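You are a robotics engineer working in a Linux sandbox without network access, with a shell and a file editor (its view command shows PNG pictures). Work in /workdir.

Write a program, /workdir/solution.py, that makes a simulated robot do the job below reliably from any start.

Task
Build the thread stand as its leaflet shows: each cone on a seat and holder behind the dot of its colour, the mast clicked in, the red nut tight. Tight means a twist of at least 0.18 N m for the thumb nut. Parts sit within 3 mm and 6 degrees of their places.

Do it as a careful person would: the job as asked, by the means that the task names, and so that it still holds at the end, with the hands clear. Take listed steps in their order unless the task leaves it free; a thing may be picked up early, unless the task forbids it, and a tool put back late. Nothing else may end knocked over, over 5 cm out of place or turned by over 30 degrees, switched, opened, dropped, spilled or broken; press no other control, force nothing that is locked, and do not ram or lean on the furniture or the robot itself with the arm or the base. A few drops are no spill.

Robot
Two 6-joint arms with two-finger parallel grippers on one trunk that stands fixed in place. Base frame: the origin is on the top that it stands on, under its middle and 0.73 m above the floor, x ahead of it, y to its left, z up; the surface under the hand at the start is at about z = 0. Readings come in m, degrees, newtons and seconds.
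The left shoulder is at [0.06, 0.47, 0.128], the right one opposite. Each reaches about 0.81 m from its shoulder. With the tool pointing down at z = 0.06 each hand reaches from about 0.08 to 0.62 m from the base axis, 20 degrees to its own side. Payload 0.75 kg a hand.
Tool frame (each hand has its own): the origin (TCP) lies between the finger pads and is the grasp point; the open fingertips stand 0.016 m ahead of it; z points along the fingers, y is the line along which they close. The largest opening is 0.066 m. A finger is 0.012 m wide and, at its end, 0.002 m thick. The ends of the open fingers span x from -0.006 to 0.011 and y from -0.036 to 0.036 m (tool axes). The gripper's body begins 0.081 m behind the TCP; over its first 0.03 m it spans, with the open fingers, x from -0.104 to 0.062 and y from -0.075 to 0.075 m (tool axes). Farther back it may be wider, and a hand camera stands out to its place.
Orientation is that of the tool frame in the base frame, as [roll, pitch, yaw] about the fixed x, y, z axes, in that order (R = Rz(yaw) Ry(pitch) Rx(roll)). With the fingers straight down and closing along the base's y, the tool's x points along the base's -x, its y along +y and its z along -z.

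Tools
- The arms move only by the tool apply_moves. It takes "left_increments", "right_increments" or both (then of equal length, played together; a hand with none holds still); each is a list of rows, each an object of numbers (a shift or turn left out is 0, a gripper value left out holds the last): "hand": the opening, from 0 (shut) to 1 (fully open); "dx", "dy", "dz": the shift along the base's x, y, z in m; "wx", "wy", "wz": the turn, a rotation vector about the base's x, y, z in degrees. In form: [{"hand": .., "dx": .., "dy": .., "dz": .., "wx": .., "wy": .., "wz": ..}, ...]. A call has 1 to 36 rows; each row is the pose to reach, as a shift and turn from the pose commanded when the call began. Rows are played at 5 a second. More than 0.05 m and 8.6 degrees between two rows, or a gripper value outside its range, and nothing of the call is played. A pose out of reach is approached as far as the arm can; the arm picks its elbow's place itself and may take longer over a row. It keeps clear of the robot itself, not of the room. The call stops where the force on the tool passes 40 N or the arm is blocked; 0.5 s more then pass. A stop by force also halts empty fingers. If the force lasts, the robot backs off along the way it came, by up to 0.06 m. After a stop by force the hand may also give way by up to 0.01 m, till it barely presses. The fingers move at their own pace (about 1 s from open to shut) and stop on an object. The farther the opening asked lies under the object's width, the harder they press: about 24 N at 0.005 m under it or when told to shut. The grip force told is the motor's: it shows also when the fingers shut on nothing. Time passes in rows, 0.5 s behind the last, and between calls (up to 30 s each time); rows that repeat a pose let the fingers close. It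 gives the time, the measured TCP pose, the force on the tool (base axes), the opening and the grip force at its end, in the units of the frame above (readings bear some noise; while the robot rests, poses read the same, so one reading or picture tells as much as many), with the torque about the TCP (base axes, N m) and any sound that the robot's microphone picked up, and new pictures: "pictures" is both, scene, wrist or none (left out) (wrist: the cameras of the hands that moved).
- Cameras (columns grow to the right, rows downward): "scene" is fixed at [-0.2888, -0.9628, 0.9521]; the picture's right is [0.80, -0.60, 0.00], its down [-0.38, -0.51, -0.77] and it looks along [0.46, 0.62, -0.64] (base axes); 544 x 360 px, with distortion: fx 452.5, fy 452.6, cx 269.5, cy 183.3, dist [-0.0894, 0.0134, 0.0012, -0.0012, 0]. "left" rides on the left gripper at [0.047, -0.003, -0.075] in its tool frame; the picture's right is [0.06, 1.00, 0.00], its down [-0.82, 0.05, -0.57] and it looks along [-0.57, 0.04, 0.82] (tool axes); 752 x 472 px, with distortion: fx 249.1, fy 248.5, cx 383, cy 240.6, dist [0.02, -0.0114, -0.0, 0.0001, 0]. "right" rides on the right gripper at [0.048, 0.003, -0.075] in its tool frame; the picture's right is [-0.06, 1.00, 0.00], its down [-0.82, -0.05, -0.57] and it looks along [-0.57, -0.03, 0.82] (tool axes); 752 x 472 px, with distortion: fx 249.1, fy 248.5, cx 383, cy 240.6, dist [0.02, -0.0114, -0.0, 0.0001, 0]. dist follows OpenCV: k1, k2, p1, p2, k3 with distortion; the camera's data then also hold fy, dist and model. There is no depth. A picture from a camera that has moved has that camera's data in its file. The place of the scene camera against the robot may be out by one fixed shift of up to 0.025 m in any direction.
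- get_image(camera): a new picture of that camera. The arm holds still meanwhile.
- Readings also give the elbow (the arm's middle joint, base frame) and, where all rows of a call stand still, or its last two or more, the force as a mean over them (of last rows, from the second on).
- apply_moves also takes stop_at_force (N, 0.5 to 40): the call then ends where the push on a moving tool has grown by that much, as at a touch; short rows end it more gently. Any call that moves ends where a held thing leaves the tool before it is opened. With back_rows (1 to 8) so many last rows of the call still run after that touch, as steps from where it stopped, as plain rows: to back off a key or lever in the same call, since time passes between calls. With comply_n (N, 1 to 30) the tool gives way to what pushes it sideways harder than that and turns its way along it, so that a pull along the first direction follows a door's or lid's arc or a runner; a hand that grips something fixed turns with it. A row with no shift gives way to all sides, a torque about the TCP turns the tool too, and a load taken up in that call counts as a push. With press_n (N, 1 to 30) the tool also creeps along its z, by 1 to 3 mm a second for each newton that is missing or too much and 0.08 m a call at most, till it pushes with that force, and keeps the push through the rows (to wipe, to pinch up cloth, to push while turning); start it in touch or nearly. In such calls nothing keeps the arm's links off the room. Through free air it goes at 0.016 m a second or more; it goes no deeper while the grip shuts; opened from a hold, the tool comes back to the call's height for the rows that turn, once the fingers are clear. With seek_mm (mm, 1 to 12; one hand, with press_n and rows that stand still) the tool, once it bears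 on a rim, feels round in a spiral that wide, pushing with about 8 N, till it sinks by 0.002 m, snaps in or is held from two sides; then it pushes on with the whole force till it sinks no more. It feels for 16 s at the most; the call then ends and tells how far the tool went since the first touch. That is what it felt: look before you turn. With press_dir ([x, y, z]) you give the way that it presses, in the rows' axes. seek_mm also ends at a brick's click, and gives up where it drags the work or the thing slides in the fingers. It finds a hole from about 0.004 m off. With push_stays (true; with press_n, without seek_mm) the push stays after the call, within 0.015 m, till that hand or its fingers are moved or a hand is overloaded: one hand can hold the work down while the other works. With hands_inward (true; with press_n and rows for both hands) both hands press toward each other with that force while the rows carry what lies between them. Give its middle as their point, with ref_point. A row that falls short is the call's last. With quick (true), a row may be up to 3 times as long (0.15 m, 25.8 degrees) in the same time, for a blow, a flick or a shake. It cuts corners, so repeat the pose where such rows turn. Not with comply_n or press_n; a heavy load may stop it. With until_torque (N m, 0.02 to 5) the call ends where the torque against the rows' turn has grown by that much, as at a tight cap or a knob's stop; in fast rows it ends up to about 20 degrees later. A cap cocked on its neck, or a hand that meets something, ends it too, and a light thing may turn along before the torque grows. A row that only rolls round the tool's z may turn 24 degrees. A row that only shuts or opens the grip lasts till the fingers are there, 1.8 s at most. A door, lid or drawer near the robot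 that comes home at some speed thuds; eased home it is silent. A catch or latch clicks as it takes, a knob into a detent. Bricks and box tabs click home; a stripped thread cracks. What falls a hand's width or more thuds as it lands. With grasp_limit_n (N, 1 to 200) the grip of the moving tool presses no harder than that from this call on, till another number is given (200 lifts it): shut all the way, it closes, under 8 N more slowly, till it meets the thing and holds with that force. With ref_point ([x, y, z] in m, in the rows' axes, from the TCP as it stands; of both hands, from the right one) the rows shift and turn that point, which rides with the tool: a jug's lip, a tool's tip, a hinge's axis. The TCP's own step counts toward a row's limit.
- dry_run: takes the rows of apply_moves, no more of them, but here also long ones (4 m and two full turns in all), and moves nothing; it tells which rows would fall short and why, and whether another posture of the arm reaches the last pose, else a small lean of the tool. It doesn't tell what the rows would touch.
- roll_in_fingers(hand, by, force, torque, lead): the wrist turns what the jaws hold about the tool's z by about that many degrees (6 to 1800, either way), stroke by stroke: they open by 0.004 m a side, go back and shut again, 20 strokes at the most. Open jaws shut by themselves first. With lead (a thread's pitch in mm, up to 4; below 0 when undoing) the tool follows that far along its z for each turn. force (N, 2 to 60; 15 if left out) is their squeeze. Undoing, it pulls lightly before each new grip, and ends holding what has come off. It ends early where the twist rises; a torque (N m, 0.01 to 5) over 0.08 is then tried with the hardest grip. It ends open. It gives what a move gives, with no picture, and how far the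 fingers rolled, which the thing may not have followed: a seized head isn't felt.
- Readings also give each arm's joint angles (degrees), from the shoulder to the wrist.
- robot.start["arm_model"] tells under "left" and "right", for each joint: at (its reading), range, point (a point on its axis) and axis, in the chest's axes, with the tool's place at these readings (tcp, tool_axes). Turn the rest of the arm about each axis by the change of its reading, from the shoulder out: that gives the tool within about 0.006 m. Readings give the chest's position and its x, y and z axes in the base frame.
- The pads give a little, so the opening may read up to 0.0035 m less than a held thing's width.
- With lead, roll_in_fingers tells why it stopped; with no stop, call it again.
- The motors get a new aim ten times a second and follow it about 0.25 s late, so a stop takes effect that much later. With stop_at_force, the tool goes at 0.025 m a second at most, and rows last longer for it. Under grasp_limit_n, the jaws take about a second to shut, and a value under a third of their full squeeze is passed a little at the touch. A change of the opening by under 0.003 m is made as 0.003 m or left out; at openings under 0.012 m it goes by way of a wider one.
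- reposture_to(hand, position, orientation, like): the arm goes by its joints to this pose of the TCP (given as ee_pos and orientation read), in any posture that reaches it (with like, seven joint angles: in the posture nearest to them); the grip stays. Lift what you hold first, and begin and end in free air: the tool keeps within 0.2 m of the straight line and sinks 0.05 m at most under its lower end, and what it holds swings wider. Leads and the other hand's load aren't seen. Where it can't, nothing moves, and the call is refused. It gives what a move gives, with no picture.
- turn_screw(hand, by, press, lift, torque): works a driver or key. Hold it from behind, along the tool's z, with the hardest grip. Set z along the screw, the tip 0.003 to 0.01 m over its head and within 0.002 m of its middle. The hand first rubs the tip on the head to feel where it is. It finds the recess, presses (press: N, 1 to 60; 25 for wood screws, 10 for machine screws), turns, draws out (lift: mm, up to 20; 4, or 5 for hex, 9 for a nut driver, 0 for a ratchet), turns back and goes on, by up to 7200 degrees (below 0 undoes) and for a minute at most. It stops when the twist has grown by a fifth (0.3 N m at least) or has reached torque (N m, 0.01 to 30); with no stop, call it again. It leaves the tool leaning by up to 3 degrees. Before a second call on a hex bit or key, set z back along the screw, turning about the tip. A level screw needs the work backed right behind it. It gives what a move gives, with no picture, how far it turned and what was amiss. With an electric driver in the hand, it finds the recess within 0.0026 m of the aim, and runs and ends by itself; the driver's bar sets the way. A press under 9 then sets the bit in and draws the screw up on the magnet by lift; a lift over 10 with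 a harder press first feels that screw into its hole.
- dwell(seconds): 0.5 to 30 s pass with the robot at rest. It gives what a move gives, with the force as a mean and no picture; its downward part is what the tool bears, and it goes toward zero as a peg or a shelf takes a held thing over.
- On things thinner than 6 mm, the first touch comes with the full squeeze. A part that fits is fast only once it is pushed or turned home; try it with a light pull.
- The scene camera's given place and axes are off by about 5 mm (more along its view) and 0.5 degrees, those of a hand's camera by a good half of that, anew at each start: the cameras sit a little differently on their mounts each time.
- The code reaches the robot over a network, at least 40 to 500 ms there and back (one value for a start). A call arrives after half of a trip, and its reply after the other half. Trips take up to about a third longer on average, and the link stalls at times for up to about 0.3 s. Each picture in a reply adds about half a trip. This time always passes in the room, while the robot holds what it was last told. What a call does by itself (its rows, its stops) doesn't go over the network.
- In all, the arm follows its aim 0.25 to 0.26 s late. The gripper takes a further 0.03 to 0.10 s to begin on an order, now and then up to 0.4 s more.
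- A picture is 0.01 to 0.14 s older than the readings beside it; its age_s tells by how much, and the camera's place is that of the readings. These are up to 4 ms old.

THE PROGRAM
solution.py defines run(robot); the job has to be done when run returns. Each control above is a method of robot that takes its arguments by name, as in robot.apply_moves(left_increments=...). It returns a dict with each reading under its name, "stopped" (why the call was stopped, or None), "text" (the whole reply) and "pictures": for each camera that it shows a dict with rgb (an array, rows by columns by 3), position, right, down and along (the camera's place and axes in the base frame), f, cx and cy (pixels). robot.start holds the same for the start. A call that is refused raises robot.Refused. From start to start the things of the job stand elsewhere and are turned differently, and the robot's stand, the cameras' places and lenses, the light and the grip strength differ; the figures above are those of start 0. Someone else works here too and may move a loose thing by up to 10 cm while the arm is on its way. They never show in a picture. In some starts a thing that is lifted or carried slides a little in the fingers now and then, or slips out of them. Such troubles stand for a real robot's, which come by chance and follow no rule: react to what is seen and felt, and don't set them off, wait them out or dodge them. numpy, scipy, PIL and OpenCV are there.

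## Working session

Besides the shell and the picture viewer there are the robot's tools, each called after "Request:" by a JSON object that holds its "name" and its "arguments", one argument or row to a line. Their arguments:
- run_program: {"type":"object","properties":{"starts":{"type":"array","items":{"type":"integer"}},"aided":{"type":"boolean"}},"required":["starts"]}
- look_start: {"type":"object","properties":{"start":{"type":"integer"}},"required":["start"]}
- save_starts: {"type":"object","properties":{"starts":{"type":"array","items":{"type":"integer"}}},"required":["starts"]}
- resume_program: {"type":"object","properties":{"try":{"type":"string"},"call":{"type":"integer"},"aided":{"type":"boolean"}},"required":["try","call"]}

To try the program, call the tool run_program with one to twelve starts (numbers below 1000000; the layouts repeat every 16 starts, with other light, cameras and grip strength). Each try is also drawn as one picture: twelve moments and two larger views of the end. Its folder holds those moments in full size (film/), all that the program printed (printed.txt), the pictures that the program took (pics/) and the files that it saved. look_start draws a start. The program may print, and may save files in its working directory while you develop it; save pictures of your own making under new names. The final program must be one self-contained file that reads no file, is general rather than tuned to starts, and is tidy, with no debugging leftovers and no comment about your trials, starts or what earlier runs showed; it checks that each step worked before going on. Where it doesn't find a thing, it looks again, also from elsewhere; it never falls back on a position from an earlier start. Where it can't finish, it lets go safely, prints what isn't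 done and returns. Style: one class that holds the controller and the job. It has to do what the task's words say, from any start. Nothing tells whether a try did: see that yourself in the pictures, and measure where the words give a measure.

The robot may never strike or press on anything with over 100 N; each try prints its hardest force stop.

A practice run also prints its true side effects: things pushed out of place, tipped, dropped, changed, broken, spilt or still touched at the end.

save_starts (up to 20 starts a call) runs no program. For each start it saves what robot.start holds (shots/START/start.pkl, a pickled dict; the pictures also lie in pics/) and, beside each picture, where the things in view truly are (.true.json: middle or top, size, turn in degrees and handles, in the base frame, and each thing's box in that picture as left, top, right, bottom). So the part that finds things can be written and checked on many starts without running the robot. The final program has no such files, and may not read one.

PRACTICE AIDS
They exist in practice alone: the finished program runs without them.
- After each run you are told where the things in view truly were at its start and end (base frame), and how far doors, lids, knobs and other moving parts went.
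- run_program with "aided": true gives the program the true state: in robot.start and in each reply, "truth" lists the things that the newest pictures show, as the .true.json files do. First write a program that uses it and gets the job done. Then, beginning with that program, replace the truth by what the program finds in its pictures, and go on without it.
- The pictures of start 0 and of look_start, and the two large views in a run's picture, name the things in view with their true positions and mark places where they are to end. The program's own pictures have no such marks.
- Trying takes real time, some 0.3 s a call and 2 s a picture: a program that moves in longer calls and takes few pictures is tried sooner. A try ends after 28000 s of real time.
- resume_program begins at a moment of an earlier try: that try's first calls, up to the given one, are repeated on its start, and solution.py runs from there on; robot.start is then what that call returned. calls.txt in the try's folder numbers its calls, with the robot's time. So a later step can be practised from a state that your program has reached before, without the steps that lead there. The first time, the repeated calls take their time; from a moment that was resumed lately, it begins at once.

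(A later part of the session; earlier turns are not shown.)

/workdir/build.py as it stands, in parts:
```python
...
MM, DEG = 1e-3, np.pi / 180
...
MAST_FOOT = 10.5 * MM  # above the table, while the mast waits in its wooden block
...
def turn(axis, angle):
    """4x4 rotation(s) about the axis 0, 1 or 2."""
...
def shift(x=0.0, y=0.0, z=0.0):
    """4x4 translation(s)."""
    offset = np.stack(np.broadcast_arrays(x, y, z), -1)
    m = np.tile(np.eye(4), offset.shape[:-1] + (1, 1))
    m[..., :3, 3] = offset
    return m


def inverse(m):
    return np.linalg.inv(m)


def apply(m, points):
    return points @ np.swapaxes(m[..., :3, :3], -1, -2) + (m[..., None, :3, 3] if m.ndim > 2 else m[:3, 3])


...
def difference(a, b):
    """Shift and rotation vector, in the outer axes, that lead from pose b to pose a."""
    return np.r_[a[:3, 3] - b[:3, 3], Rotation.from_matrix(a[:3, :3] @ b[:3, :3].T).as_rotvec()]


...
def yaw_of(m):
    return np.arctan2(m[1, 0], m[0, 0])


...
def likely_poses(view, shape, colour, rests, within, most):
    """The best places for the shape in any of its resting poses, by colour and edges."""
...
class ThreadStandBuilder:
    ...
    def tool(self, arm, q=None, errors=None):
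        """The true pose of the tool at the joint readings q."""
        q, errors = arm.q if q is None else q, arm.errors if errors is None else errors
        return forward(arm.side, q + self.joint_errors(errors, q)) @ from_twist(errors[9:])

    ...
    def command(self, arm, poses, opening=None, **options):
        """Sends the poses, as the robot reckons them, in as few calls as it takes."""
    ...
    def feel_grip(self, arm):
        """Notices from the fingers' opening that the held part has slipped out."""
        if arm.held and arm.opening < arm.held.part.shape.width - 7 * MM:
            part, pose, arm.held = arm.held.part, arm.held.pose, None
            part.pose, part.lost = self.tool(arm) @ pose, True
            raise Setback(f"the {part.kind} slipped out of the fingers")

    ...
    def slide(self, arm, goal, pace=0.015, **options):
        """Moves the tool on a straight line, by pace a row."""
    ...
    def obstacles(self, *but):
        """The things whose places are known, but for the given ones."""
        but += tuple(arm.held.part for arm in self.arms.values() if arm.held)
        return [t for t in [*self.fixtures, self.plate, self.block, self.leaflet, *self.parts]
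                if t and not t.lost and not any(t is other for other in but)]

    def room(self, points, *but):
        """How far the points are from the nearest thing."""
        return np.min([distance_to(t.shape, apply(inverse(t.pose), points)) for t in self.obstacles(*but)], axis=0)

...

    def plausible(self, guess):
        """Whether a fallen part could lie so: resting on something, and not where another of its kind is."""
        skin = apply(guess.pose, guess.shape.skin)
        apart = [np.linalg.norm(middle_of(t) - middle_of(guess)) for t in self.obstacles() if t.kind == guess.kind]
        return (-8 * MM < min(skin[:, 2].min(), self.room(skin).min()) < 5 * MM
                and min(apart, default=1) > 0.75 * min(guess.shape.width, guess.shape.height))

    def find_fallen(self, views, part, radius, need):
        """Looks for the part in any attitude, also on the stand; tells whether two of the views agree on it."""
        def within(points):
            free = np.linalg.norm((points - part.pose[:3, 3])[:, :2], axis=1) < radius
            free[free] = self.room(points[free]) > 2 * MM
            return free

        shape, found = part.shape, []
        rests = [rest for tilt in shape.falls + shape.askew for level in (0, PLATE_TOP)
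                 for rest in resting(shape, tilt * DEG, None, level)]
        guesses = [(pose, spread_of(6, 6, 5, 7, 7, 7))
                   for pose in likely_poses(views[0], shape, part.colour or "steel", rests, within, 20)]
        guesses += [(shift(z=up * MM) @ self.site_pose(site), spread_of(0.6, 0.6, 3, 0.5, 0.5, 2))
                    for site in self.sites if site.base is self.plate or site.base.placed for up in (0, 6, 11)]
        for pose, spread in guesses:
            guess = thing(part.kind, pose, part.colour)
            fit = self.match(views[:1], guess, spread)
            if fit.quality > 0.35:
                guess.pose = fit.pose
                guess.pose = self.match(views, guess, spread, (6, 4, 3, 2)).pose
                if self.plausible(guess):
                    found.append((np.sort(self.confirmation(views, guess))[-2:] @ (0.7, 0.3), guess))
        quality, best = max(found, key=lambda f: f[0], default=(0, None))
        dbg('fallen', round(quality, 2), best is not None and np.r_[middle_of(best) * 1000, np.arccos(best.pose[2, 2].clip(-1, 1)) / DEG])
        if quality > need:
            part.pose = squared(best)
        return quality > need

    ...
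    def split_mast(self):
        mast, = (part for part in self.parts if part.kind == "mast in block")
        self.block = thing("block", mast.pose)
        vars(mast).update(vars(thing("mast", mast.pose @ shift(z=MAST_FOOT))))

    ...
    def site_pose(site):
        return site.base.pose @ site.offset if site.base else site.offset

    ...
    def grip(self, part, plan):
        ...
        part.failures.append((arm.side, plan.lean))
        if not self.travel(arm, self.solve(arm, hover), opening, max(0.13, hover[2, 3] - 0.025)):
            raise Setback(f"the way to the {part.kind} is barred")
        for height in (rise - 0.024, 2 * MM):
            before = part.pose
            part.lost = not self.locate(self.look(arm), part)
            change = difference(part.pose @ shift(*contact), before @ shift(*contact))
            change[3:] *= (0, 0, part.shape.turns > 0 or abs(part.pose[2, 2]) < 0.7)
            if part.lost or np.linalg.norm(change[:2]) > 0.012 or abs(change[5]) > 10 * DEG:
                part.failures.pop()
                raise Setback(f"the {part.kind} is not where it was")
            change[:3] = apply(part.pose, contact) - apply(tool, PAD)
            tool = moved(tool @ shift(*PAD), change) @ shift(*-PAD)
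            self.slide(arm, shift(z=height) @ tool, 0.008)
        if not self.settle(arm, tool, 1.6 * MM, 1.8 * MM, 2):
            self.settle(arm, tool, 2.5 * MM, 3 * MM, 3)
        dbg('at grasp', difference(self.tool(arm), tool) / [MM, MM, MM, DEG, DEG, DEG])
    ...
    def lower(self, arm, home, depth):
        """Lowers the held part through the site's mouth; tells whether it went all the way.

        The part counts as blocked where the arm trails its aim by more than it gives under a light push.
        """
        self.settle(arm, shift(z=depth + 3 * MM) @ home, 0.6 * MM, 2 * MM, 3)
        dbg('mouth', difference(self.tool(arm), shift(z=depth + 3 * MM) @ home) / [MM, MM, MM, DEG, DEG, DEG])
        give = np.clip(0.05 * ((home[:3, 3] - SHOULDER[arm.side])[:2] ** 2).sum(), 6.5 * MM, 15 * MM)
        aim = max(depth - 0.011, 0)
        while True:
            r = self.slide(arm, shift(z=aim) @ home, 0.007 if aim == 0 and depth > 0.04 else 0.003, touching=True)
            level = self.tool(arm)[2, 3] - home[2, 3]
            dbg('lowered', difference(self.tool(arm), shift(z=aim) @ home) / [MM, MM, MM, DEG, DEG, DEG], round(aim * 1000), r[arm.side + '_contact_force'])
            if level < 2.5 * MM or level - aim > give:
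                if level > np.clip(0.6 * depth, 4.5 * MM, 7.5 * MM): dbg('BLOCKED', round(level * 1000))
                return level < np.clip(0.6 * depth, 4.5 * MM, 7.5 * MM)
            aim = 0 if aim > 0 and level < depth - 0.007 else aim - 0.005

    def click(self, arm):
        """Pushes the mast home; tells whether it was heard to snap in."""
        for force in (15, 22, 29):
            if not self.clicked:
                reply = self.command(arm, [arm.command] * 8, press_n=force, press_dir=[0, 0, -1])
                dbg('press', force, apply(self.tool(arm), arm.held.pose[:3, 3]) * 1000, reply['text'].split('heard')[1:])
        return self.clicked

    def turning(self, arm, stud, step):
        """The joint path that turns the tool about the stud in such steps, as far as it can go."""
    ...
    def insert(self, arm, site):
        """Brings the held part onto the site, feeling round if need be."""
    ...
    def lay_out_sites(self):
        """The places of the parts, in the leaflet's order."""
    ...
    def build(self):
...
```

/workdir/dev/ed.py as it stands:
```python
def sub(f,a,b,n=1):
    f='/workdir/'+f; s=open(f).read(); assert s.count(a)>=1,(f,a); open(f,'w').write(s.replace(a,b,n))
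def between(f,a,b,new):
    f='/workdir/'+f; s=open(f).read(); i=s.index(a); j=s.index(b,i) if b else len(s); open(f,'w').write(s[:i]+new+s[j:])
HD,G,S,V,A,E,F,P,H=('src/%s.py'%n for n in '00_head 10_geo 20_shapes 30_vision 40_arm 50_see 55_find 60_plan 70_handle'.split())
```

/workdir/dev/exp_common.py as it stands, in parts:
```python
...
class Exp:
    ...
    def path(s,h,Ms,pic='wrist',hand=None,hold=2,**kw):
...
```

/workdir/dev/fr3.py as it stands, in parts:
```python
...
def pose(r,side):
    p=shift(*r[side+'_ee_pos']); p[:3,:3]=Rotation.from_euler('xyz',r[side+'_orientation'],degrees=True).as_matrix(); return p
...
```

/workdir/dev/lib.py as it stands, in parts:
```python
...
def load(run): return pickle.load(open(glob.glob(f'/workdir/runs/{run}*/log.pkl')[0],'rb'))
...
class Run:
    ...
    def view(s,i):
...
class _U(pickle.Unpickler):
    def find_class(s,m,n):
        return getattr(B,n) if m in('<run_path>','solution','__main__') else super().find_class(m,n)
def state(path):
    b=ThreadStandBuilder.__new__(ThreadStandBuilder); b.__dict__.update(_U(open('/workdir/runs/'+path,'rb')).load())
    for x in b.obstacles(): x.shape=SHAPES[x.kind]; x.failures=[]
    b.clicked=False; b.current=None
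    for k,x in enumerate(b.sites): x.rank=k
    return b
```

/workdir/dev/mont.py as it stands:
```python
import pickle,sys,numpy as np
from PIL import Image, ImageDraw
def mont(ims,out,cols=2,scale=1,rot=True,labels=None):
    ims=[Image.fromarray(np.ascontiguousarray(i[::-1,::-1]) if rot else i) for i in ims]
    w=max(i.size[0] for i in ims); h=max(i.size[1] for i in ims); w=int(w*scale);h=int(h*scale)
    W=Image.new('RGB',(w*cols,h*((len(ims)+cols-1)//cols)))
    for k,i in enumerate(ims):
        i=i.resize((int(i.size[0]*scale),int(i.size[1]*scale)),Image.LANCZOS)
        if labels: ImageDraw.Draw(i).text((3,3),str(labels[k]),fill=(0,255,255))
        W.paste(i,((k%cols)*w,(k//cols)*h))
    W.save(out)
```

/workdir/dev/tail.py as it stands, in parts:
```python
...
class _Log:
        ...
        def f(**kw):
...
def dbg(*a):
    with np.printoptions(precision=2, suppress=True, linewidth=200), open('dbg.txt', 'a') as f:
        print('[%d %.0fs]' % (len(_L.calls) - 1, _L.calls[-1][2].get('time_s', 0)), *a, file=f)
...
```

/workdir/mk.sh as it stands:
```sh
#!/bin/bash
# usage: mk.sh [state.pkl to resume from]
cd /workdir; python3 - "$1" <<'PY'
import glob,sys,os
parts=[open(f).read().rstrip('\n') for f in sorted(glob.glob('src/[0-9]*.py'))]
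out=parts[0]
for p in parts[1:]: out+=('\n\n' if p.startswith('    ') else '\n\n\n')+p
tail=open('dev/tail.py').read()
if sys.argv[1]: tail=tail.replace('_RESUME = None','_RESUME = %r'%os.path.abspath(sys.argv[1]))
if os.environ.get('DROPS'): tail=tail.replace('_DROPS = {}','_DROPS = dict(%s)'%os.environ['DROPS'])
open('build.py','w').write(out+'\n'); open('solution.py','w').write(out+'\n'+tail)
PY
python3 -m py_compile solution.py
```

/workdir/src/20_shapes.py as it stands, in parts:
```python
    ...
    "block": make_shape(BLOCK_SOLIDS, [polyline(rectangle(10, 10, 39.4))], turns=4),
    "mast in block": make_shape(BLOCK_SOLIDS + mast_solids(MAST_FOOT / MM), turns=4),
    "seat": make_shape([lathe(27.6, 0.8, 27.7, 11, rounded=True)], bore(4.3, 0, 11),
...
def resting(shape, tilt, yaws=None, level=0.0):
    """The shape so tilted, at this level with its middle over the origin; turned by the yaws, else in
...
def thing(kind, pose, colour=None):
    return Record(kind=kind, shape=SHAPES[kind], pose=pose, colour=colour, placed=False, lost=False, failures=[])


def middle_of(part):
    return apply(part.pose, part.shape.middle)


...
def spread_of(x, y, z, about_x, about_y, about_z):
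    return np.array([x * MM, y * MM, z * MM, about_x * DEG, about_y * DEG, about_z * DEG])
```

```bash
cd /workdir && python3 dev/summ.py 024 | sed -E 's/<[0-9]+ again [^>]*>//g; s/SB the //g; s/slipped out of the fingers/slip/g; s/<[0-9]+ F 0(\.[0-4][0-9]*)? [^>]*>/f/g; s/  +/ /g' | cut -c1-1500; sed -n '/holder slipped/,$p' runs/024_start54/dbg.txt | grep -v "fallen\|again" | cut -c1-150 | head -30; dev/x <<'E'
ims=[]
for r,k,n in (('024_start53','cone',0),('024_start54','holder',0),('024_start55','mast',0),('024_start56','mast',0)):
    R=Run(r); L=open(R.dir+'/dbg.txt').read().split('\n'); F=[l for l in L if ' fallen ' in l and float(l.split()[3])>.58]
    i=int((F[-1] if r[-1] in'46' else [l for l in F if int(l.split()[0][1:])>{'3':200,'5':370}[r[-1]]][0]).split()[0][1:]); print(r,i); ims.append(R.view(i).image.clip(0,255).astype(np.uint8))
cv2.imwrite('/tmp/o.png',np.vstack([np.hstack(ims[k:k+2]) for k in (0,2)])[...,::-1])
E
```

```text
024_start53 seL20 seL40 se30 se20 ho10 <120 DROP 10/16> <122 holder slip> f <128 F 0.52 [ 430 -271 18 73]> <130 F 0.86 [300 46 17 96]> hoL90>t <139 hand 0.66 [ 1 0 -3 0 9 1]> hoL-45 ho ho ho <226 placed 0.83 [0 0 3 0 0 0]> co10 <234 DROP 32/34> <236 cone slip> f f f f f f <253 F 0.72 [415 -74 96 35]> co20 <256 cone is not where it was> <260 F 0.6 [418 -76 96 39]> f f f f f <273 F 0.5 [419 -70 28 102]> f f f f f <287 F 0.73 [416 -75 94 36]> co20 <290 cone is not where it was> f f f f f f f <310 F 0.7 [415 -73 97 34]> co20 <312 cone is not where it was> <316 F 0.88 [417 -74 96 35]> co20 <318 cone is not where it was> <322 F 0.56 [419 -15 46 115]> f f f f <333 F 0.55 [419 -77 92 45]> f <338 F 0.82 [416 -74 94 35]> co20 <340 cone is not where it was> f f f f f f <357 F 0.73 [415 -74 96 35]> co20 <360 cone is not where it was> f f f f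 f f <377 F 0.74 [415 -73 96 35]> co20 <380 cone is not where it was> f f <388 F 0.87 [417 -73 94 35]> co20 <390 cone is not where it was> f f f f f f f f f f f f f f f UNFINISHED the cone is lost 

024_start54 seL seL20 seL10>t se seL10>t se nr nr hoL <150 DROP 13/20> <152 holder slip> f <158 F 0.57 [419 72 36 93]> f f <165 F 0.81 [132 198 20 95]> hoL-45 <176 hand 0.42 [-5 -1 7 1 2 -2]> <179 hand 0.45 [-1 0 -1 -1 24 2]> np <185 the held thing left the tool; the commande> <185 holder slip> f <191 F 0.59 [380 22 37 72]> f f f f f f <207 F 0.76 [384 350 16 97]> UNFINISHED there is no way to take the holder to its place 

024_start55 seL20 seL40 se10 se30 <93 seat is not where it was> se40 nr nr nr nr ho10 <120 DROP 13/15> <122 holder slip> <126 F 0.84 [370 64 17 96]> hoL90>t <136 way to the holder's place is barred> hoL70 nr nr nr nr ho ho <199 placed 0.8 [0 0 3 0 0 0]> ho co10 <225 DROP 7/34> <227 cone slip> co20 co <257 DROP 23/27> <259 cone slip> <263 F 0.72 [ 493 -197 41 68]> co-70 co-12 co ma <326 DROP 18/19> <328 mast slip> <332 F 0.62 [ 476 -181 74 71]> <334 F 0.51 [ 305 -210 32 98]> <336 F 0.73 [ 319 -112 62 113]> ma-90>t <338 mast is not where it was> <342 F 0.63 [ 476 -183 77 74]> <344 F 0.53 [ 274 -115 63 115]> <346 F 0.52 [ 525 -280 13 93]> <349 F 0.5 [ 303 -178 33 101]> f <353 F 0.84 [ 286 -165 68 114]> ma-70>t <358 mast is not where it was> f <364 F 0.85 [ 475 -181 74 69]> ma-90>t <379 hand 0.8 [-1 0 0 0 8 0]> <383 hand 0.8 [-2 0 0 0 9 0]> <388 blocked 28> <393 hand 0.76 [-1 0 -2 0 9 0]> <397 hand 0.81 [-1 0 1 0 4 0]> ma nr nr <408 mast is not where it was> f <414 F 0.51 [ 299 -215 16 88]> <416 F 0.51 [ 292 -182 52 114]> f <421 F 0.62 [ 288 -173 71 118]> ma-70>t <424 mast is not where it was> f f <432 F 0.53 [301 -81 6 90]> f <437 F 0.71 [ 279 -180 58 116]> ma-70>t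 <440 mast is not where it was> f f f <451 F 0.66 [ 366 -207 64 116]> UNFINISHED there is no way to take the mast to its place 

024_start56 seL30 se30 nr nr se20 nr nr nr nr se ho30 <113 DROP 3/16> <115 holder slip> <120 F 0.81 [299 35 17 96]> hoL50 nr nr nr nr <137 blocked 38> ho ho <181 placed 0.84 [0 0 3 0 0 0]> ho co <209 DROP 12/31> <211 cone slip> <215 F 0.69 [ 338 -424 25 95]> co90 np np <233 placed 0.22 [ 0 -1 0 0 0 0]> co <244 DROP 3/30> <246 cone slip> co10 co co ma <307 DROP 12/21> <309 mast slip> <313 F 0.68 [ 510 -335 40 106]> UNFINISHED there is no way to take the mast to its place 

[152 287s] SETBACK the holder slipped out of the fingers
[165 330s] PLAN holder [116.75 206.21] left -45 3.45 holder
[169 350s] locate holder 0.37 [-4.83  8.17 -5.84  1.62  3.39 -0.39]
[171 353s] locate holder 0.5 [-4.35  3.06 -2.95  0.43 -0.21 -0.19]
[173 356s] at grasp [-0.61  0.76 -0.29 -0.09  0.04 -0.1 ]
[174 357s] width 31.9
[176 360s] wide 0.31 0.42
[176 360s] in hand 0.42 73 [-4.69 -0.77  6.82  0.61  1.74 -1.59]
[179 374s] wide 0.23 0.45
[179 374s] in hand 0.45 68 [-0.76  0.34 -0.75 -0.58 23.62  2.07]
[179 374s] plate [-0.04 -0.21 -0.93]
[179 374s] align [ 15.44   2.26   2.     5.27 -23.25   2.57]
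[181 378s] wide 0.6 0.6
[181 378s] in hand 0.6 62 [-0.1  -0.14 -0.15  0.01  0.05 -0.06]
[181 378s] plate None
[181 378s] align [-0.33  0.85  1.43  0.47 -0.11  0.  ]
[183 380s] mouth [-0.5  -0.06  0.3   0.05 -0.01  0.12]
[184 382s] lowered [-0.27 -0.51  2.72  0.34 -0.47  0.17] 46 [-1.0, -1.8, 6.5]
[185 384s] STOP apply_moves stopped in row 8 (left hand): the held thing left the tool; the commanded pose is now the measured one
[185 384s] SETBACK the holder slipped out of the fingers
[207 465s] UNFINISHED there is no way to take the holder to its place
024_start53 253
024_start54 207
024_start55 421
024_start56 313
```

View /tmp/o.png

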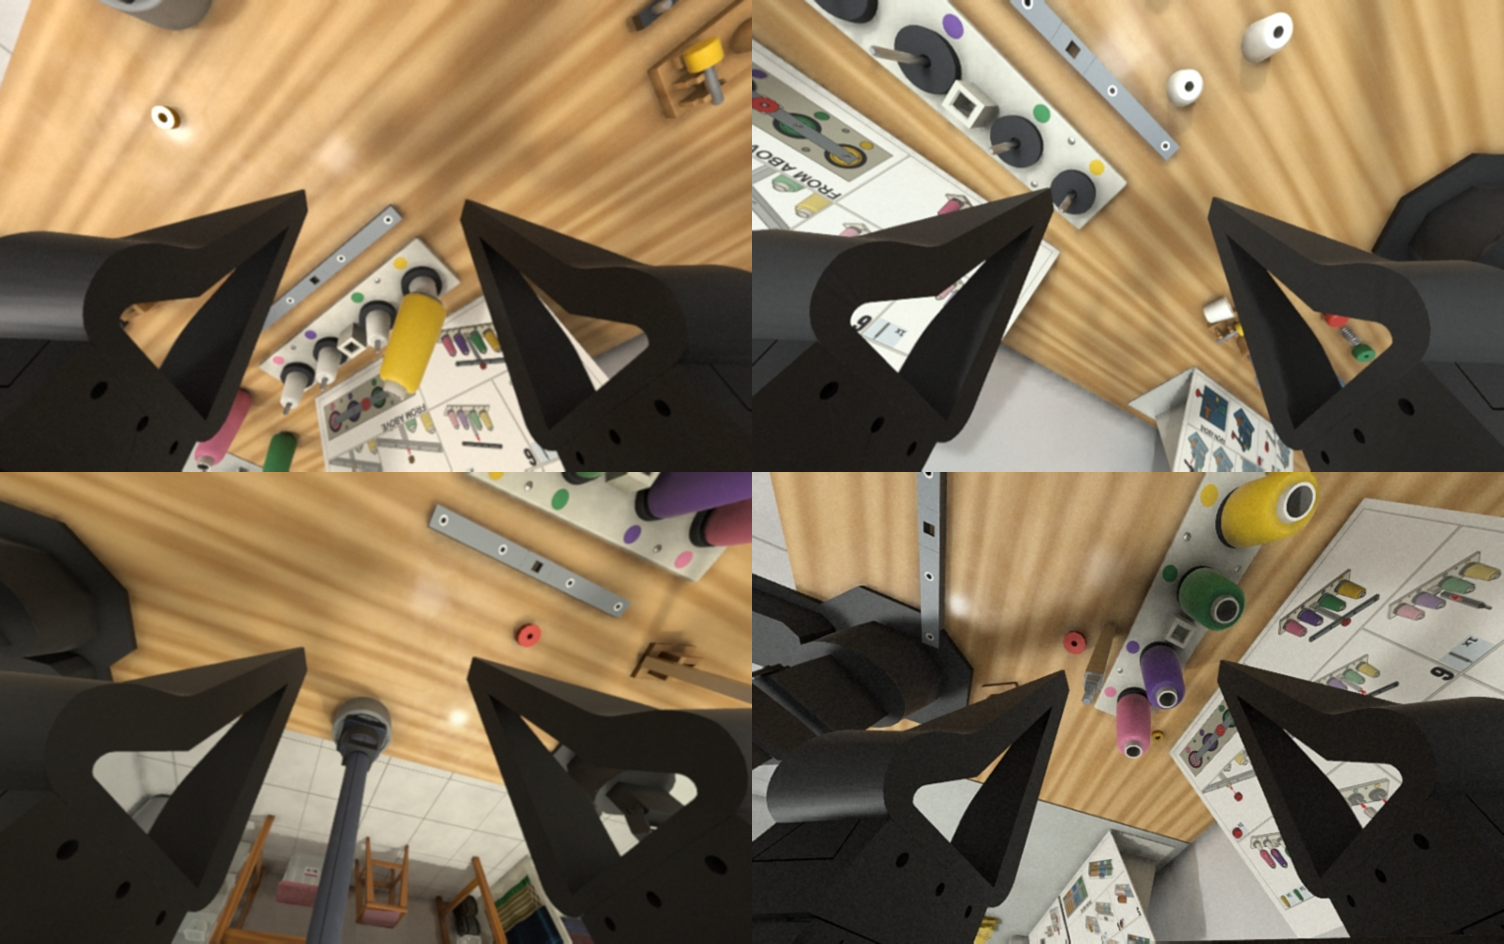

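```bash
cd /workdir && grep -h "^\[25[3-6] \|^\[290 \|^\[318 " runs/024_start53/dbg.txt | cut -c1-140; grep -h "^\[169 \|^\[171 " runs/024_start54/dbg.txt; sed -n '/^\[36[4-9]/,/^\[409/p' runs/024_start55/dbg.txt | grep -v "foot\|lowered\|plate" | cut -c1-130; python3 - <<'E'
import sys; sys.path.insert(0,'dev')
from ed import *
between(F,'    def plausible(','    def find_fallen(','''    def plausible(self, guess):
        """Whether a fallen part could lie so: borne from below, and not where another of its kind is."""
        skin, middle = apply(guess.pose, guess.shape.skin), middle_of(guess)
        gaps = np.minimum(skin[:, 2], self.room(skin))
        feet = (skin - middle)[gaps < 6 * MM] @ turn(2, np.arange(8) * np.pi / 4)[:, :3, 0].T
        apart = [np.linalg.norm(middle_of(t) - middle) for t in self.obstacles() if t.kind == guess.kind]
        return (-8 * MM < gaps.min() < 5 * MM and feet.max(0).min() > -15 * MM
                and min(apart, default=1) > 0.75 * min(guess.shape.width, guess.shape.height))

''')
sub(F,'''                   for pose in likely_poses(views[0], shape, part.colour or "steel", rests, within, 20)]
''','''                   for pose in likely_poses(views[0], shape, part.colour or "steel", rests, within, 20)]
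        if part.kind == "mast":  # upright, it mirrors the table
            rests = [rest for level in (0, MAST_FOOT, 0.039) for rest in resting(shape, 0, None, level)]
            guesses += [(pose, spread_of(6, 6, 5, 7, 7, 7)) for pose in likely_poses(views[0], shape, "wood", rests, within, 14)]
''')
sub(H,'''            if part.lost or np.linalg.norm(change[:2]) > 0.012 or abs(change[5]) > 10 * DEG:''','''            if (part.lost or np.linalg.norm(change[:2]) > 0.012 or abs(change[5]) > 10 * DEG
                    or part.pose[:3, 2] @ before[:3, 2] < np.cos(12 * DEG)):''')
E
./mk.sh; dev/x <<'E'
B.dbg=print
for r,st,seq in (('024_start56',309,(313,311)),('024_start55',328,(332,330)),('024_start55',328,(336,334,332,330)),('024_start55',408,(414,412,410)),('024_start55',408,(421,418,416,414)),('024_start53',236,(253,251,249,246))):
    R=Run(r); j=sorted(R.looks); seq=[i for i in j if st<i<=seq[0]][::-1][:4]; V=[R.view(i) for i in seq]
    b=state(f'{r}/state_{st}.pkl'); m=next(p for p in b.parts if p.lost)
    for v in V: v.arm=b.arms[v.arm.side]
    t=time.time(); b.find_fallen(V,m,.3,.6); print(r,seq,round(time.time()-t,1),[(x['centre'],x['tilt']) for i in seq[:1] for x in R.calls[i][2]['truth'] if 'square' in x['name']])
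E
```

```text
[253 561s] again 0.29 [  81.51 -109.13  -88.62]
[253 561s] fallen 0.72 [415.11 -73.56  95.5   35.34]
[253 561s] PLAN cone [413.5  -43.64] right 20 0.67 cone
[256 576s] locate cone 0.3 [ 2.18 -0.53 -3.24 -1.71 -0.05 -0.01]
[256 576s] SETBACK the cone is not where it was
[290 700s] locate cone 0.2 [ 2.98  3.39 -3.48 -0.21 -0.75 -1.28]
[290 700s] SETBACK the cone is not where it was
[318 794s] locate cone 0.28 [ 0.73  4.5  -0.87  1.64  0.04 -0.05]
[318 794s] SETBACK the cone is not where it was
[169 350s] locate holder 0.37 [-4.83  8.17 -5.84  1.62  3.39 -0.39]
[169 350s] again 0.56 [ 19.    -4.2  -25.65]
[171 353s] locate holder 0.5 [-4.35  3.06 -2.95  0.43 -0.21 -0.19]
[171 353s] again 0.45 [-2.63  1.59  0.68]
[364 843s] again 0.33 [219.88  31.48 -99.67]
[364 843s] fallen 0.85 [ 475.42 -180.92   73.5    69.32]
[364 843s] PLAN mast [ 398.49 -182.79] right -90 6.37 table
[366 854s] locate mast 0.8 [ 1.04 -0.24 -1.56 -3.14 -0.98 -1.36]
[368 856s] locate mast 0.75 [-0.04  0.01 -0.01  0.09  0.11  0.02]
[371 860s] at grasp [-0.58  0.04  2.2   0.12 -0.08  0.08]
[372 862s] width 15.4
[374 865s] in hand 0.78 138 [-0.34  0.55 -0.01 -0.56  0.26  0.85]
[377 878s] in hand 0.77 136 [-0.52  0.03  0.81  0.09  2.87  0.07]
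[377 878s] align [ 0.42  7.45 -2.26  3.06  0.29 -0.17]
[379 880s] wide 0.56 0.8
[379 880s] in hand 0.8 138 [-1.45 -0.11 -0.25 -0.48  8.11 -0.03]
[379 880s] align [ 3.07 -6.72  0.29 -3.   -1.04  0.35]
[381 883s] in hand 0.81 136 [-0.28  0.04  0.88  0.3   2.93 -0.01]
[381 883s] align [-3.41  9.43 -0.32  3.97  1.18 -0.06]
[383 885s] wide 0.54 0.8
[383 885s] in hand 0.8 138 [-1.55 -0.03 -0.24 -0.32  8.87  0.03]
[383 885s] align [ 2.35 -7.53  1.   -3.19 -0.84  0.28]
[387 890s] mouth [-0.25  0.41 -0.42 -0.11 -0.08  0.04]
[388 892s] BLOCKED 28
[391 895s] in hand 0.7 136 [-0.73 -0.05  1.35 -0.09  2.47  0.75]
[391 895s] align [-0.73  9.73 -0.08  4.41  0.2   0.12]
[393 897s] wide 0.59 0.76
[393 897s] in hand 0.76 136 [-0.78  0.01 -2.28 -0.27  9.19 -0.  ]
[393 897s] align [ 2.5  -7.19 -0.61 -3.63 -1.62  0.28]
[395 900s] in hand 0.79 136 [ 0.01 -0.03  1.12  0.23  1.6  -0.05]
[395 900s] align [-3.72  9.25 -1.71  4.33  1.46 -0.46]
[397 902s] in hand 0.81 137 [-0.51  0.01  1.44  0.2   4.4   0.04]
[397 902s] align [ 0.39  4.14  1.05  1.88  0.15 -0.3 ]
[401 906s] mouth [ 0.16 -0.7   0.62 -0.27 -0.28 -0.04]
[406 914s] placed 0.55 [ 0.24 -0.37 -2.25  0.01  0.1  -0.22]
[406 914s] PLAN mast [ 252.47 -406.42] right 0 0.05 mast
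[406 914s] route 0.46s (0.016, np.float64(0.2317815603921867)) None
[406 914s] route 0.40s (0.016, np.float64(0.11589078019609335)) None
[408 922s] locate mast 0.27 [ 1.57 -3.66 -0.01 -0.08 -0.02 12.22]
[408 922s] again 0.33 [ -2.3   -7.39 -10.94]
[408 922s] SETBACK the mast is not where it was
[410 925s] again 0.32 [  0.42  -7.78 -11.6 ]
[412 929s] again 0.35 [  1.3  -11.58 -11.15]
[412 929s] fallen 0.27 [ 290.52 -228.14   56.2    62.05]
[414 938s] again 0.45 [  0.59  -4.32 -10.67]
[414 938s] fallen 0.51 [ 298.56 -214.82   15.6    88.15]
[416 946s] again 0.4 [ -0.51  -3.56 -10.76]
[416 946s] fallen 0.51 [ 291.98 -181.69   51.89  113.55]
[419 963s] again 0.54 [ -1.34  -4.31 -10.77]
[419 963s] fallen 0.32 [ -32.79 -345.55   54.07  115.99]
[421 969s] again 0.44 [  0.03  -4.55 -10.83]
[421 969s] fallen 0.62 [ 287.53 -172.51   70.9   117.78]
[421 969s] PLAN mast [286.05 -99.76] right -70 3.9 table
[424 986s] locate mast 0.35 [ 1.78  1.2   3.18  1.27  1.93 -3.79]
[424 986s] again 0.16 [  40.26  -83.98 -109.45]
[424 986s] SETBACK the mast is not where it was
[426 990s] again 0.29 [ -62.5   188.6  -108.86]
[428 994s] again 0.27 [ 232.1    14.48 -109.69]
[428 994s] fallen 0.48 [ 297.49 -115.76   22.13   96.29]
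[430 1005s] again 0.26 [  -5.67  -39.01 -109.7 ]
[430 1005s] fallen 0.48 [296.47 -90.66  46.07 108.29]
[432 1015s] again 0.33 [ 223.37    0.39 -108.89]
[432 1015s] fallen 0.53 [301.42 -81.01   5.52  89.66]
[435 1030s] again 0.38 [ 238.29  112.49 -109.07]
[435 1030s] fallen 0 False
[437 1040s] again 0.28 [ 233.07  116.04 -111.51]
[437 1040s] fallen 0.71 [ 279.07 -180.48   57.83  116.04]
[437 1040s] PLAN mast [ 269.07 -107.26] right -70 5.06 table
[440 1053s] locate mast 0.13 [ 8.62  2.1  10.02  3.97  0.78 -3.25]
[440 1053s] again 0.17 [ 58.03 -91.4  -94.2 ]
[440 1053s] SETBACK the mast is not where it was
[442 1057s] again 0.38 [ 57.13 137.81 -94.16]
[444 1060s] again 0.31 [ 12.72 224.32 -93.73]
[444 1060s] fallen 0.32 [ 300.46 -108.16   63.63  115.41]
[446 1069s] again 0.31 [ 58.59 222.89 -93.35]
[446 1069s] fallen 0.46 [ 318.92 -117.57   69.12  116.37]
[448 1076s] again 0.24 [ 46.38 227.31 -93.27]
[448 1076s] fallen 0.4 [ 275.71 -112.41   66.83  116.6 ]
[451 1088s] again 0.36 [  -1.56 -218.86  -93.46]
[451 1088s] fallen 0.66 [ 365.65 -207.37   63.95  116.21]
[451 1088s] UNFINISHED there is no way to take the mast to its place
fallen 0.71 [ 325.91 -281.67   81.97    0.1 ]
024_start56 [313, 311] 7.4 [([0.328, -0.278, 0.101], 0)]
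fallen 0.62 [ 475.83 -181.44   74.09   70.67]
024_start55 [332, 330] 7.9 [([0.494, -0.178, 0.08], 69)]
fallen 0.54 [ 307.51 -135.19   24.28   91.09]
024_start55 [336, 334, 332, 330] 4.8 [([0.494, -0.178, 0.08], 69)]
fallen 0.57 [ 302.3  -130.17   13.56   88.78]
024_start55 [414, 412, 410] 5.5 [([0.254, -0.396, 0.11], 9)]
fallen 0.49 [ 246.55 -354.49   83.99    9.05]
024_start55 [421, 419, 416, 414] 4.7 [([0.254, -0.396, 0.11], 9)]
fallen 0.72 [415.11 -73.56  95.5   35.34]
024_start53 [253, 251, 249, 247] 2.9 [([0.154, -0.343, 0.111], 0)]
```

```bash
cd /workdir && ls shots | tr '\n' ' '; ls dev | tr '\n' ' '; dev/x <<'E'
import re
S={}
for d in sorted(glob.glob('/workdir/runs/0[12]*_start*')):
    n=int(d.split('start')[1])%16; f=sorted(glob.glob(d+'/state_*.pkl'),key=lambda f:int(f.split('_')[-1][:-4]))
    if f and int(d.split('/')[-1][:3])>=19 and int(f[0].split('_')[-1][:-4])<60: S[n]=f[0].split('runs/')[1]
print(sorted(S)); L={}
for n in sorted(S):
    b=state(S[n]); into=inverse(b.plate.pose); key=lambda p:(p.kind,p.colour if p.kind=='cone' else '',-p.pose[1,3])
    L[n]=dict(plate=b.plate.pose,leaflet=into@b.leaflet.pose,parts=[(p.kind,p.colour,into@p.pose) for p in sorted(b.parts,key=key)],file=S[n])
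    print(n,(b.plate.pose[:2,3]*100).round(),(L[n]['leaflet'][:2,3]*100).round(),' '.join('%s%d,%d'%(k[0]+k[2],*(p[:2,3]*100).round())+('@%d'%(yaw_of(p)/DEG%180) if k=='bar' else '') for k,c,p in L[n]['parts'] if k in('bar','collar','nut','mast')))
pickle.dump(L,open('layouts.pkl','wb'))
E
```

```text
0 1 10 11 12 13 14 15 2 3 4 5 6 7 8 9 ba.py ba2.py ba3.py build_020.py build_022.py col.py col2.py dots.py ed.py em.py em2.py exp_common.py fing.py fing2.py fing3.py fing4.py fr.py fr2.py fr3.py kin.py leaf.py lib.py mont.py plot.py replay.py runs shots stats.py summ.py t1.py t2.py tail.py tb.py tb2.py vis0.py x [0, 1, 2, 3, 4, 5, 6, 7, 8, 9, 10, 11, 12, 13, 14, 15]
0 [ 36. -13.] [12. -4.] br7,-2@83 cl-21,-2 ms-25,-17 nt-10,-9
1 [41. -8.] [ 8. -4.] br-9,2@89 cl-29,6 ms-28,-11 nt-15,-13
2 [ 42. -12.] [11.  3.] br-10,3@89 cl7,6 ms-26,-8 nt-16,-2
3 [ 41. -38.] [11.  8.] br-31,16@107 cl-12,-8 ms-22,-21 nt-17,-3
4 [41. -8.] [11. -3.] br-25,-2@177 cl-25,5 ms-25,-14 nt-11,-14
5 [ 41. -18.] [8. 3.] br-10,3@88 cl-34,7 ms-26,-16 nt-22,-7
6 [40. -8.] [11. -3.] br-11,4@93 cl-30,1 ms-25,-18 nt-15,-19
7 [ 41. -18.] [12. -0.] br-11,4@87 cl7,-18 ms-15,-22 nt-19,-1
8 [ 41. -23.] [11.  0.] br-31,-3@92 cl7,-18 ms-19,-23 nt-12,-8
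9 [ 41. -13.] [10.  6.] br-10,0@89 cl-26,-4 ms-17,-25 nt-18,-6
10 [41. -8.] [ 8. -0.] br-11,4@92 cl-33,-6 ms-14,-25 nt-12,-17
11 [36. -8.] [9. 8.] br-24,3@82 cl-16,-35 ms-17,-23 nt-17,-4
12 [ 41. -13.] [11.  2.] br-26,4@73 cl7,-6 ms-16,-20 nt-11,-6
13 [ 36. -13.] [12.  1.] br-11,1@82 cl8,16 ms-28,-12 nt-18,0
14 [ 36. -13.] [10. -3.] br-9,-1@89 cl6,3 ms-18,-22 nt-24,-1
15 [ 42. -18.] [11. -5.] br-28,5@99 cl-20,-26 ms-17,-16 nt-12,-3
```

```bash
cd /workdir && cat > dev/kinsim.py <<'E'
"planner-only dry run on made-up layouts: kinsim.py first count"
import os; os.environ['OMP_NUM_THREADS']=os.environ['OPENBLAS_NUM_THREADS']='1'
from lib import *
L=pickle.load(open('/workdir/dev/layouts.pkl','rb'))
def layout(seed):
    rng=np.random.default_rng(seed); base=L[int(rng.integers(16))]; b=state(base['file'])
    b.leaflet.pose=b.plate.pose@L[int(rng.integers(16))]['leaflet']
    b.parts=[];b.block=None;b.sites=[];src={k:int(rng.integers(16)) for k in('seat','holder','cone')}
    order=sorted(range(16),key=lambda i:['bar','mast','cone','seat','holder','nut','collar'].index(base['parts'][i][0]))
    for i in order:
        for tr in range(200):
            k,c,p=L[src[base['parts'][i][0]] if base['parts'][i][0] in src and tr<8 else int(rng.integers(16))]['parts'][i]
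            p=b.plate.pose@shift(*p[:2,3]+rng.normal(0,.012,2))@turn(2,yaw_of(p)+rng.normal(0,4*DEG))
            t=thing('mast in block' if k=='mast' else k,p,c); sk=apply(p,t.shape.skin)
            if b.room(sk).min()>(.012 if k in('bar','collar') else .022) and sk[:,0].min()>.02: break
        else: return layout(seed+100000)
        b.parts.append(t)
    b.split_mast(); b.lay_out_sites(); return b
def simulate(b,out):
    def play(arm,path,opening=None,**k):
        arm.q=np.array(path[-1]); arm.opening=opening or arm.opening; return dict(stopped=None)
    def set_opening(arm,o): arm.opening=o or b.current.shape.width
    def tighten(arm,site):
        nut=b.site_pose(site)@shift(z=.006); p=b.turning(arm,nut,-7*DEG); q=b.turning(arm,nut,7*DEG); out.append('stroke%d'%(7*(len(p)+len(q)))); return True
    def lower(arm,home,depth): b.slide(arm,home); return np.linalg.norm(difference(b.tool(arm),home)[:3])<.003
    b.play=play; b.set_opening=set_opening; b.tighten=tighten; b.lower=lower; b.look=lambda arm:Record(tool=b.tool(arm)); b.locate=b.sits=b.click=lambda *a:True
    b.check_hold=b.calibrate=b.sight_mast=b.survey=b.lay_out_sites=lambda *a:None; b.seen_site=lambda v,s:b.site_pose(s)
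    def gauge(arm,v): b.sightings+=[Record(arm=arm)]*5; out.append('gaugeL'); return True
    b.gauge_arm=gauge; b.robot=Record(Refused=KeyboardInterrupt)
    def dbg(*a):
        if a[0]=='PLAN' and (a[5]>7.5 or a[6]=='table'): out.append('%s%s%d%s'%(a[1][:3],a[3][0].upper(),a[5],'>t'*(a[6]=='table')))
        if a[0] in('SETBACK','UNFINISHED'): out.append('<%s %s>'%(a[0][:2],str(a[1])))
    B.dbg=dbg; B.print=lambda *a:None; b.build()
if __name__=='__main__':
    for seed in range(int(sys.argv[1]),int(sys.argv[1])+int(sys.argv[2])):
        b=layout(seed); out=[]; t=time.time(); simulate(b,out); print(seed,(b.plate.pose[:2,3]*100).round(),'%ds'%(time.time()-t),*out,flush=True)
E
cd dev; (timeout 560 python3 kinsim.py 0 30 > /tmp/k0.txt 2>&1 &  timeout 560 python3 kinsim.py 100 30 > /tmp/k1.txt 2>&1; wait); cat /tmp/k0.txt /tmp/k1.txt | cut -c1-220
```

```text
0 [ 36. -13.] 12s seaL3>t stroke322
1 [ 41. -18.] 16s seaL3>t stroke315
2 [ 36. -13.] 22s colR8 stroke322
3 [ 41. -13.] 18s seaR9 stroke322
4 [36. -8.] 19s seaL8 stroke322
5 [41. -8.] 21s seaL3>t stroke161
6 [ 41. -18.] 19s seaL3>t stroke315
7 [ 42. -18.] 18s stroke315
8 [36. -8.] 17s seaL8 stroke322
9 [ 41. -18.] 15s seaL3>t seaR7 stroke315
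10 [ 41. -13.] 21s seaL3>t stroke322
11 [ 42. -12.] 26s seaR8 stroke322
12 [ 41. -13.] 12s seaL3>t stroke315
13 [ 36. -13.] 20s stroke322
14 [41. -8.] 24s seaL8 seaL3>t barR4>t stroke168
15 [ 36. -13.] 18s stroke322
16 [ 41. -23.] 18s stroke315
17 [36. -8.] 23s seaL3>t colR4>t stroke322
18 [ 36. -13.] 24s stroke322
19 [ 41. -13.] 18s stroke315
20 [ 36. -13.] 18s seaR9 barR4>t stroke322
21 [41. -8.] 18s seaL8 seaL3>t stroke175
22 [ 41. -13.] 14s seaL3>t stroke322
23 [ 36. -13.] 16s seaR8 stroke322
24 [40. -8.] 19s seaL3>t stroke175
25 [ 41. -23.] 22s stroke315
26 [ 36. -13.] 13s seaL3>t stroke322
27 [ 36. -13.] 12s stroke322
28 [41. -8.] 17s seaL3>t seaL3>t stroke161
100 [ 41. -13.] 21s seaL3>t colR4>t stroke322
101 [41. -8.] 17s seaL8 colR3>t stroke168
102 [ 41. -18.] 25s colR4>t stroke315
103 [ 41. -23.] 12s seaL5>t stroke315
104 [36. -8.] 14s seaL8 stroke322
105 [41. -8.] 20s seaL8 seaL3>t stroke168
106 [ 41. -23.] 11s seaL4>t stroke315
107 [41. -8.] 22s seaL7 stroke161
108 [ 36. -13.] 20s seaR7 stroke322
109 [ 41. -23.] 21s stroke315
110 [ 41. -13.] 23s seaR8 stroke315
111 [ 41. -18.] 25s seaL4>t colR4>t stroke315
112 [ 41. -38.] 16s stroke322
113 [41. -8.] 23s seaL8 stroke168
114 [ 36. -13.] 15s stroke322
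115 [41. -8.] 17s seaL3>t seaL3>t stroke147
116 [ 41. -38.] 19s colR4>t stroke322
117 [ 42. -12.] 20s seaL3>t colR7 stroke322
118 [40. -8.] 12s seaL3>t stroke175
119 [40. -8.] 22s seaL3>t stroke175
120 [ 41. -18.] 25s seaR7 barR5>t stroke315
121 [41. -8.] 19s seaL8 seaL3>t stroke175
122 [ 36. -13.] 24s stroke322
123 [ 36. -13.] 16s stroke322
124 [ 36. -13.] 16s seaR8 colR3>t stroke322
125 [ 42. -18.] 19s seaL3>t stroke315
126 [41. -8.] 22s seaL8 seaL3>t stroke168
127 [ 41. -23.] 23s stroke315
```

```bash
cd /workdir && python3 - <<'E'
import sys; sys.path.insert(0,'dev')
from ed import *
sub(H,'r = self.slide(arm, shift(z=aim)','self.slide(arm, shift(z=aim)')
sub(H,", round(aim * 1000), r[arm.side + '_contact_force'])",", round(aim * 1000))")
sub(H,'reply = self.command(arm, [arm.command] * 8','self.command(arm, [arm.command] * 8')
sub(H,"* 1000, reply['text'].split('heard')[1:])","* 1000, self.clicked)")
E
cat >> mk.sh <<'E'
grep -v 'dbg(' build.py > final.py; [ -n "$FINAL" ] && cp final.py solution.py; python3 -m py_compile final.py
E
./mk.sh; awk 'length>120 {print FILENAME":"FNR": "$0}' src/*.py | grep -v 'dbg('; python3 -m pyflakes final.py 2>&1 | head; wc final.py
```

```text
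src/20_shapes.py:106:     "mast": make_shape(mast_solids(0), turns=4, grip=144 * MM, width=16 * MM, falls=(0, 90), askew=(7, 65, 80, 100, 115)),
src/30_vision.py:173:         if len(poses) < most and near.sum() < max(2, most - 12) and not any(n and r is rest for n, (_, r) in zip(near, poses)):
src/40_arm.py:36:         camera[:3, :3] = Rotation.from_matrix(np.transpose([picture[k] for k in ("right", "down", "along")])).as_matrix()
src/40_arm.py:181:                     np.minimum.at(columns[-1], rows, (points[rows, at] @ planes[:, :3].T + planes[:, 3]).max(1) - radii[at])
src/40_arm.py:240:                 return not self.play(arm, np.vstack([rows for leg in legs for rows in (leg, leg[-1:])]), opening)["stopped"]
src/50_see.py:32:                 cv2.fillConvexPoly(covered, cv2.convexHull(project(lens, corners)[0].clip(-9e3, 9e3).astype(np.int32)), 1)
src/50_see.py:44:         fit = fit_outline([lens], [fingers], spread_of(3, 3, 3, 0.15, 0.15, 0.15), arm.told_mount, (), (26, 14, 8, 4, 3, 2))
src/50_see.py:64:         exact = fit_outline([view], [Record(shape=t.shape, pose=fit.pose @ inverse(self.plate.pose) @ t.pose) for t in stand],
src/50_see.py:109:         usable = np.isfinite(q[:, 0]) & (np.abs(tools[:, 1, 3]) < 0.62) & ((tools[:, 1, 3] < 0.3) | (tools[:, 0, 3] < 0.3))
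src/55_find.py:27:         found = [thing(kind, pose, colour) for pose in likely_poses(view, shape, colour, resting(shape, 0), within, most)]
src/55_find.py:50:         kind, colour, but = ("mast in block", "wood", (part, self.block)) if part.kind == "mast" else (part.kind, part.colour, (part,))
src/55_find.py:87:             guesses += [(pose, spread_of(6, 6, 5, 7, 7, 7)) for pose in likely_poses(views[0], shape, "wood", rests, within, 14)]
src/60_plan.py:12:             costs[able] = (3 * ((1 - gaps / 0.025).clip(0) ** 4).sum(1) + ((1 - margins / (18 * DEG)).clip(0) ** 2).sum(1)
src/60_plan.py:77:         sides = [rest for tilt in part.shape.falls[1:2] for rest in resting(part.shape, tilt * DEG, np.arange(8) * np.pi / 4)]
src/70_handle.py:69:                 slid = Record(shape=held.part.shape, pose=shift(z=-sunk) @ pads @ turn(1, swing) @ inverse(pads) @ held.part.pose)
src/70_handle.py:89:         strength = np.linalg.norm(cv2.remap(view.gradients[1], pixels.astype(np.float32), None, cv2.INTER_CUBIC).mean(1), axis=1)
src/70_handle.py:107:         fit = fit_outline([view], top, spread_of(3, 3, 1.5, 0.25, 0.25, 1), top[0].pose @ shift(z=0.19), others, (10, 7, 5, 3, 2))
src/70_handle.py:341:             self.sites += [site(kind, colour if kind == "cone" else None, self.plate, shift(0, y, PLATE_TOP + height), PIN_TOP)
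python3.13: No module named pyflakes
 1643 10867 88860 final.py
```

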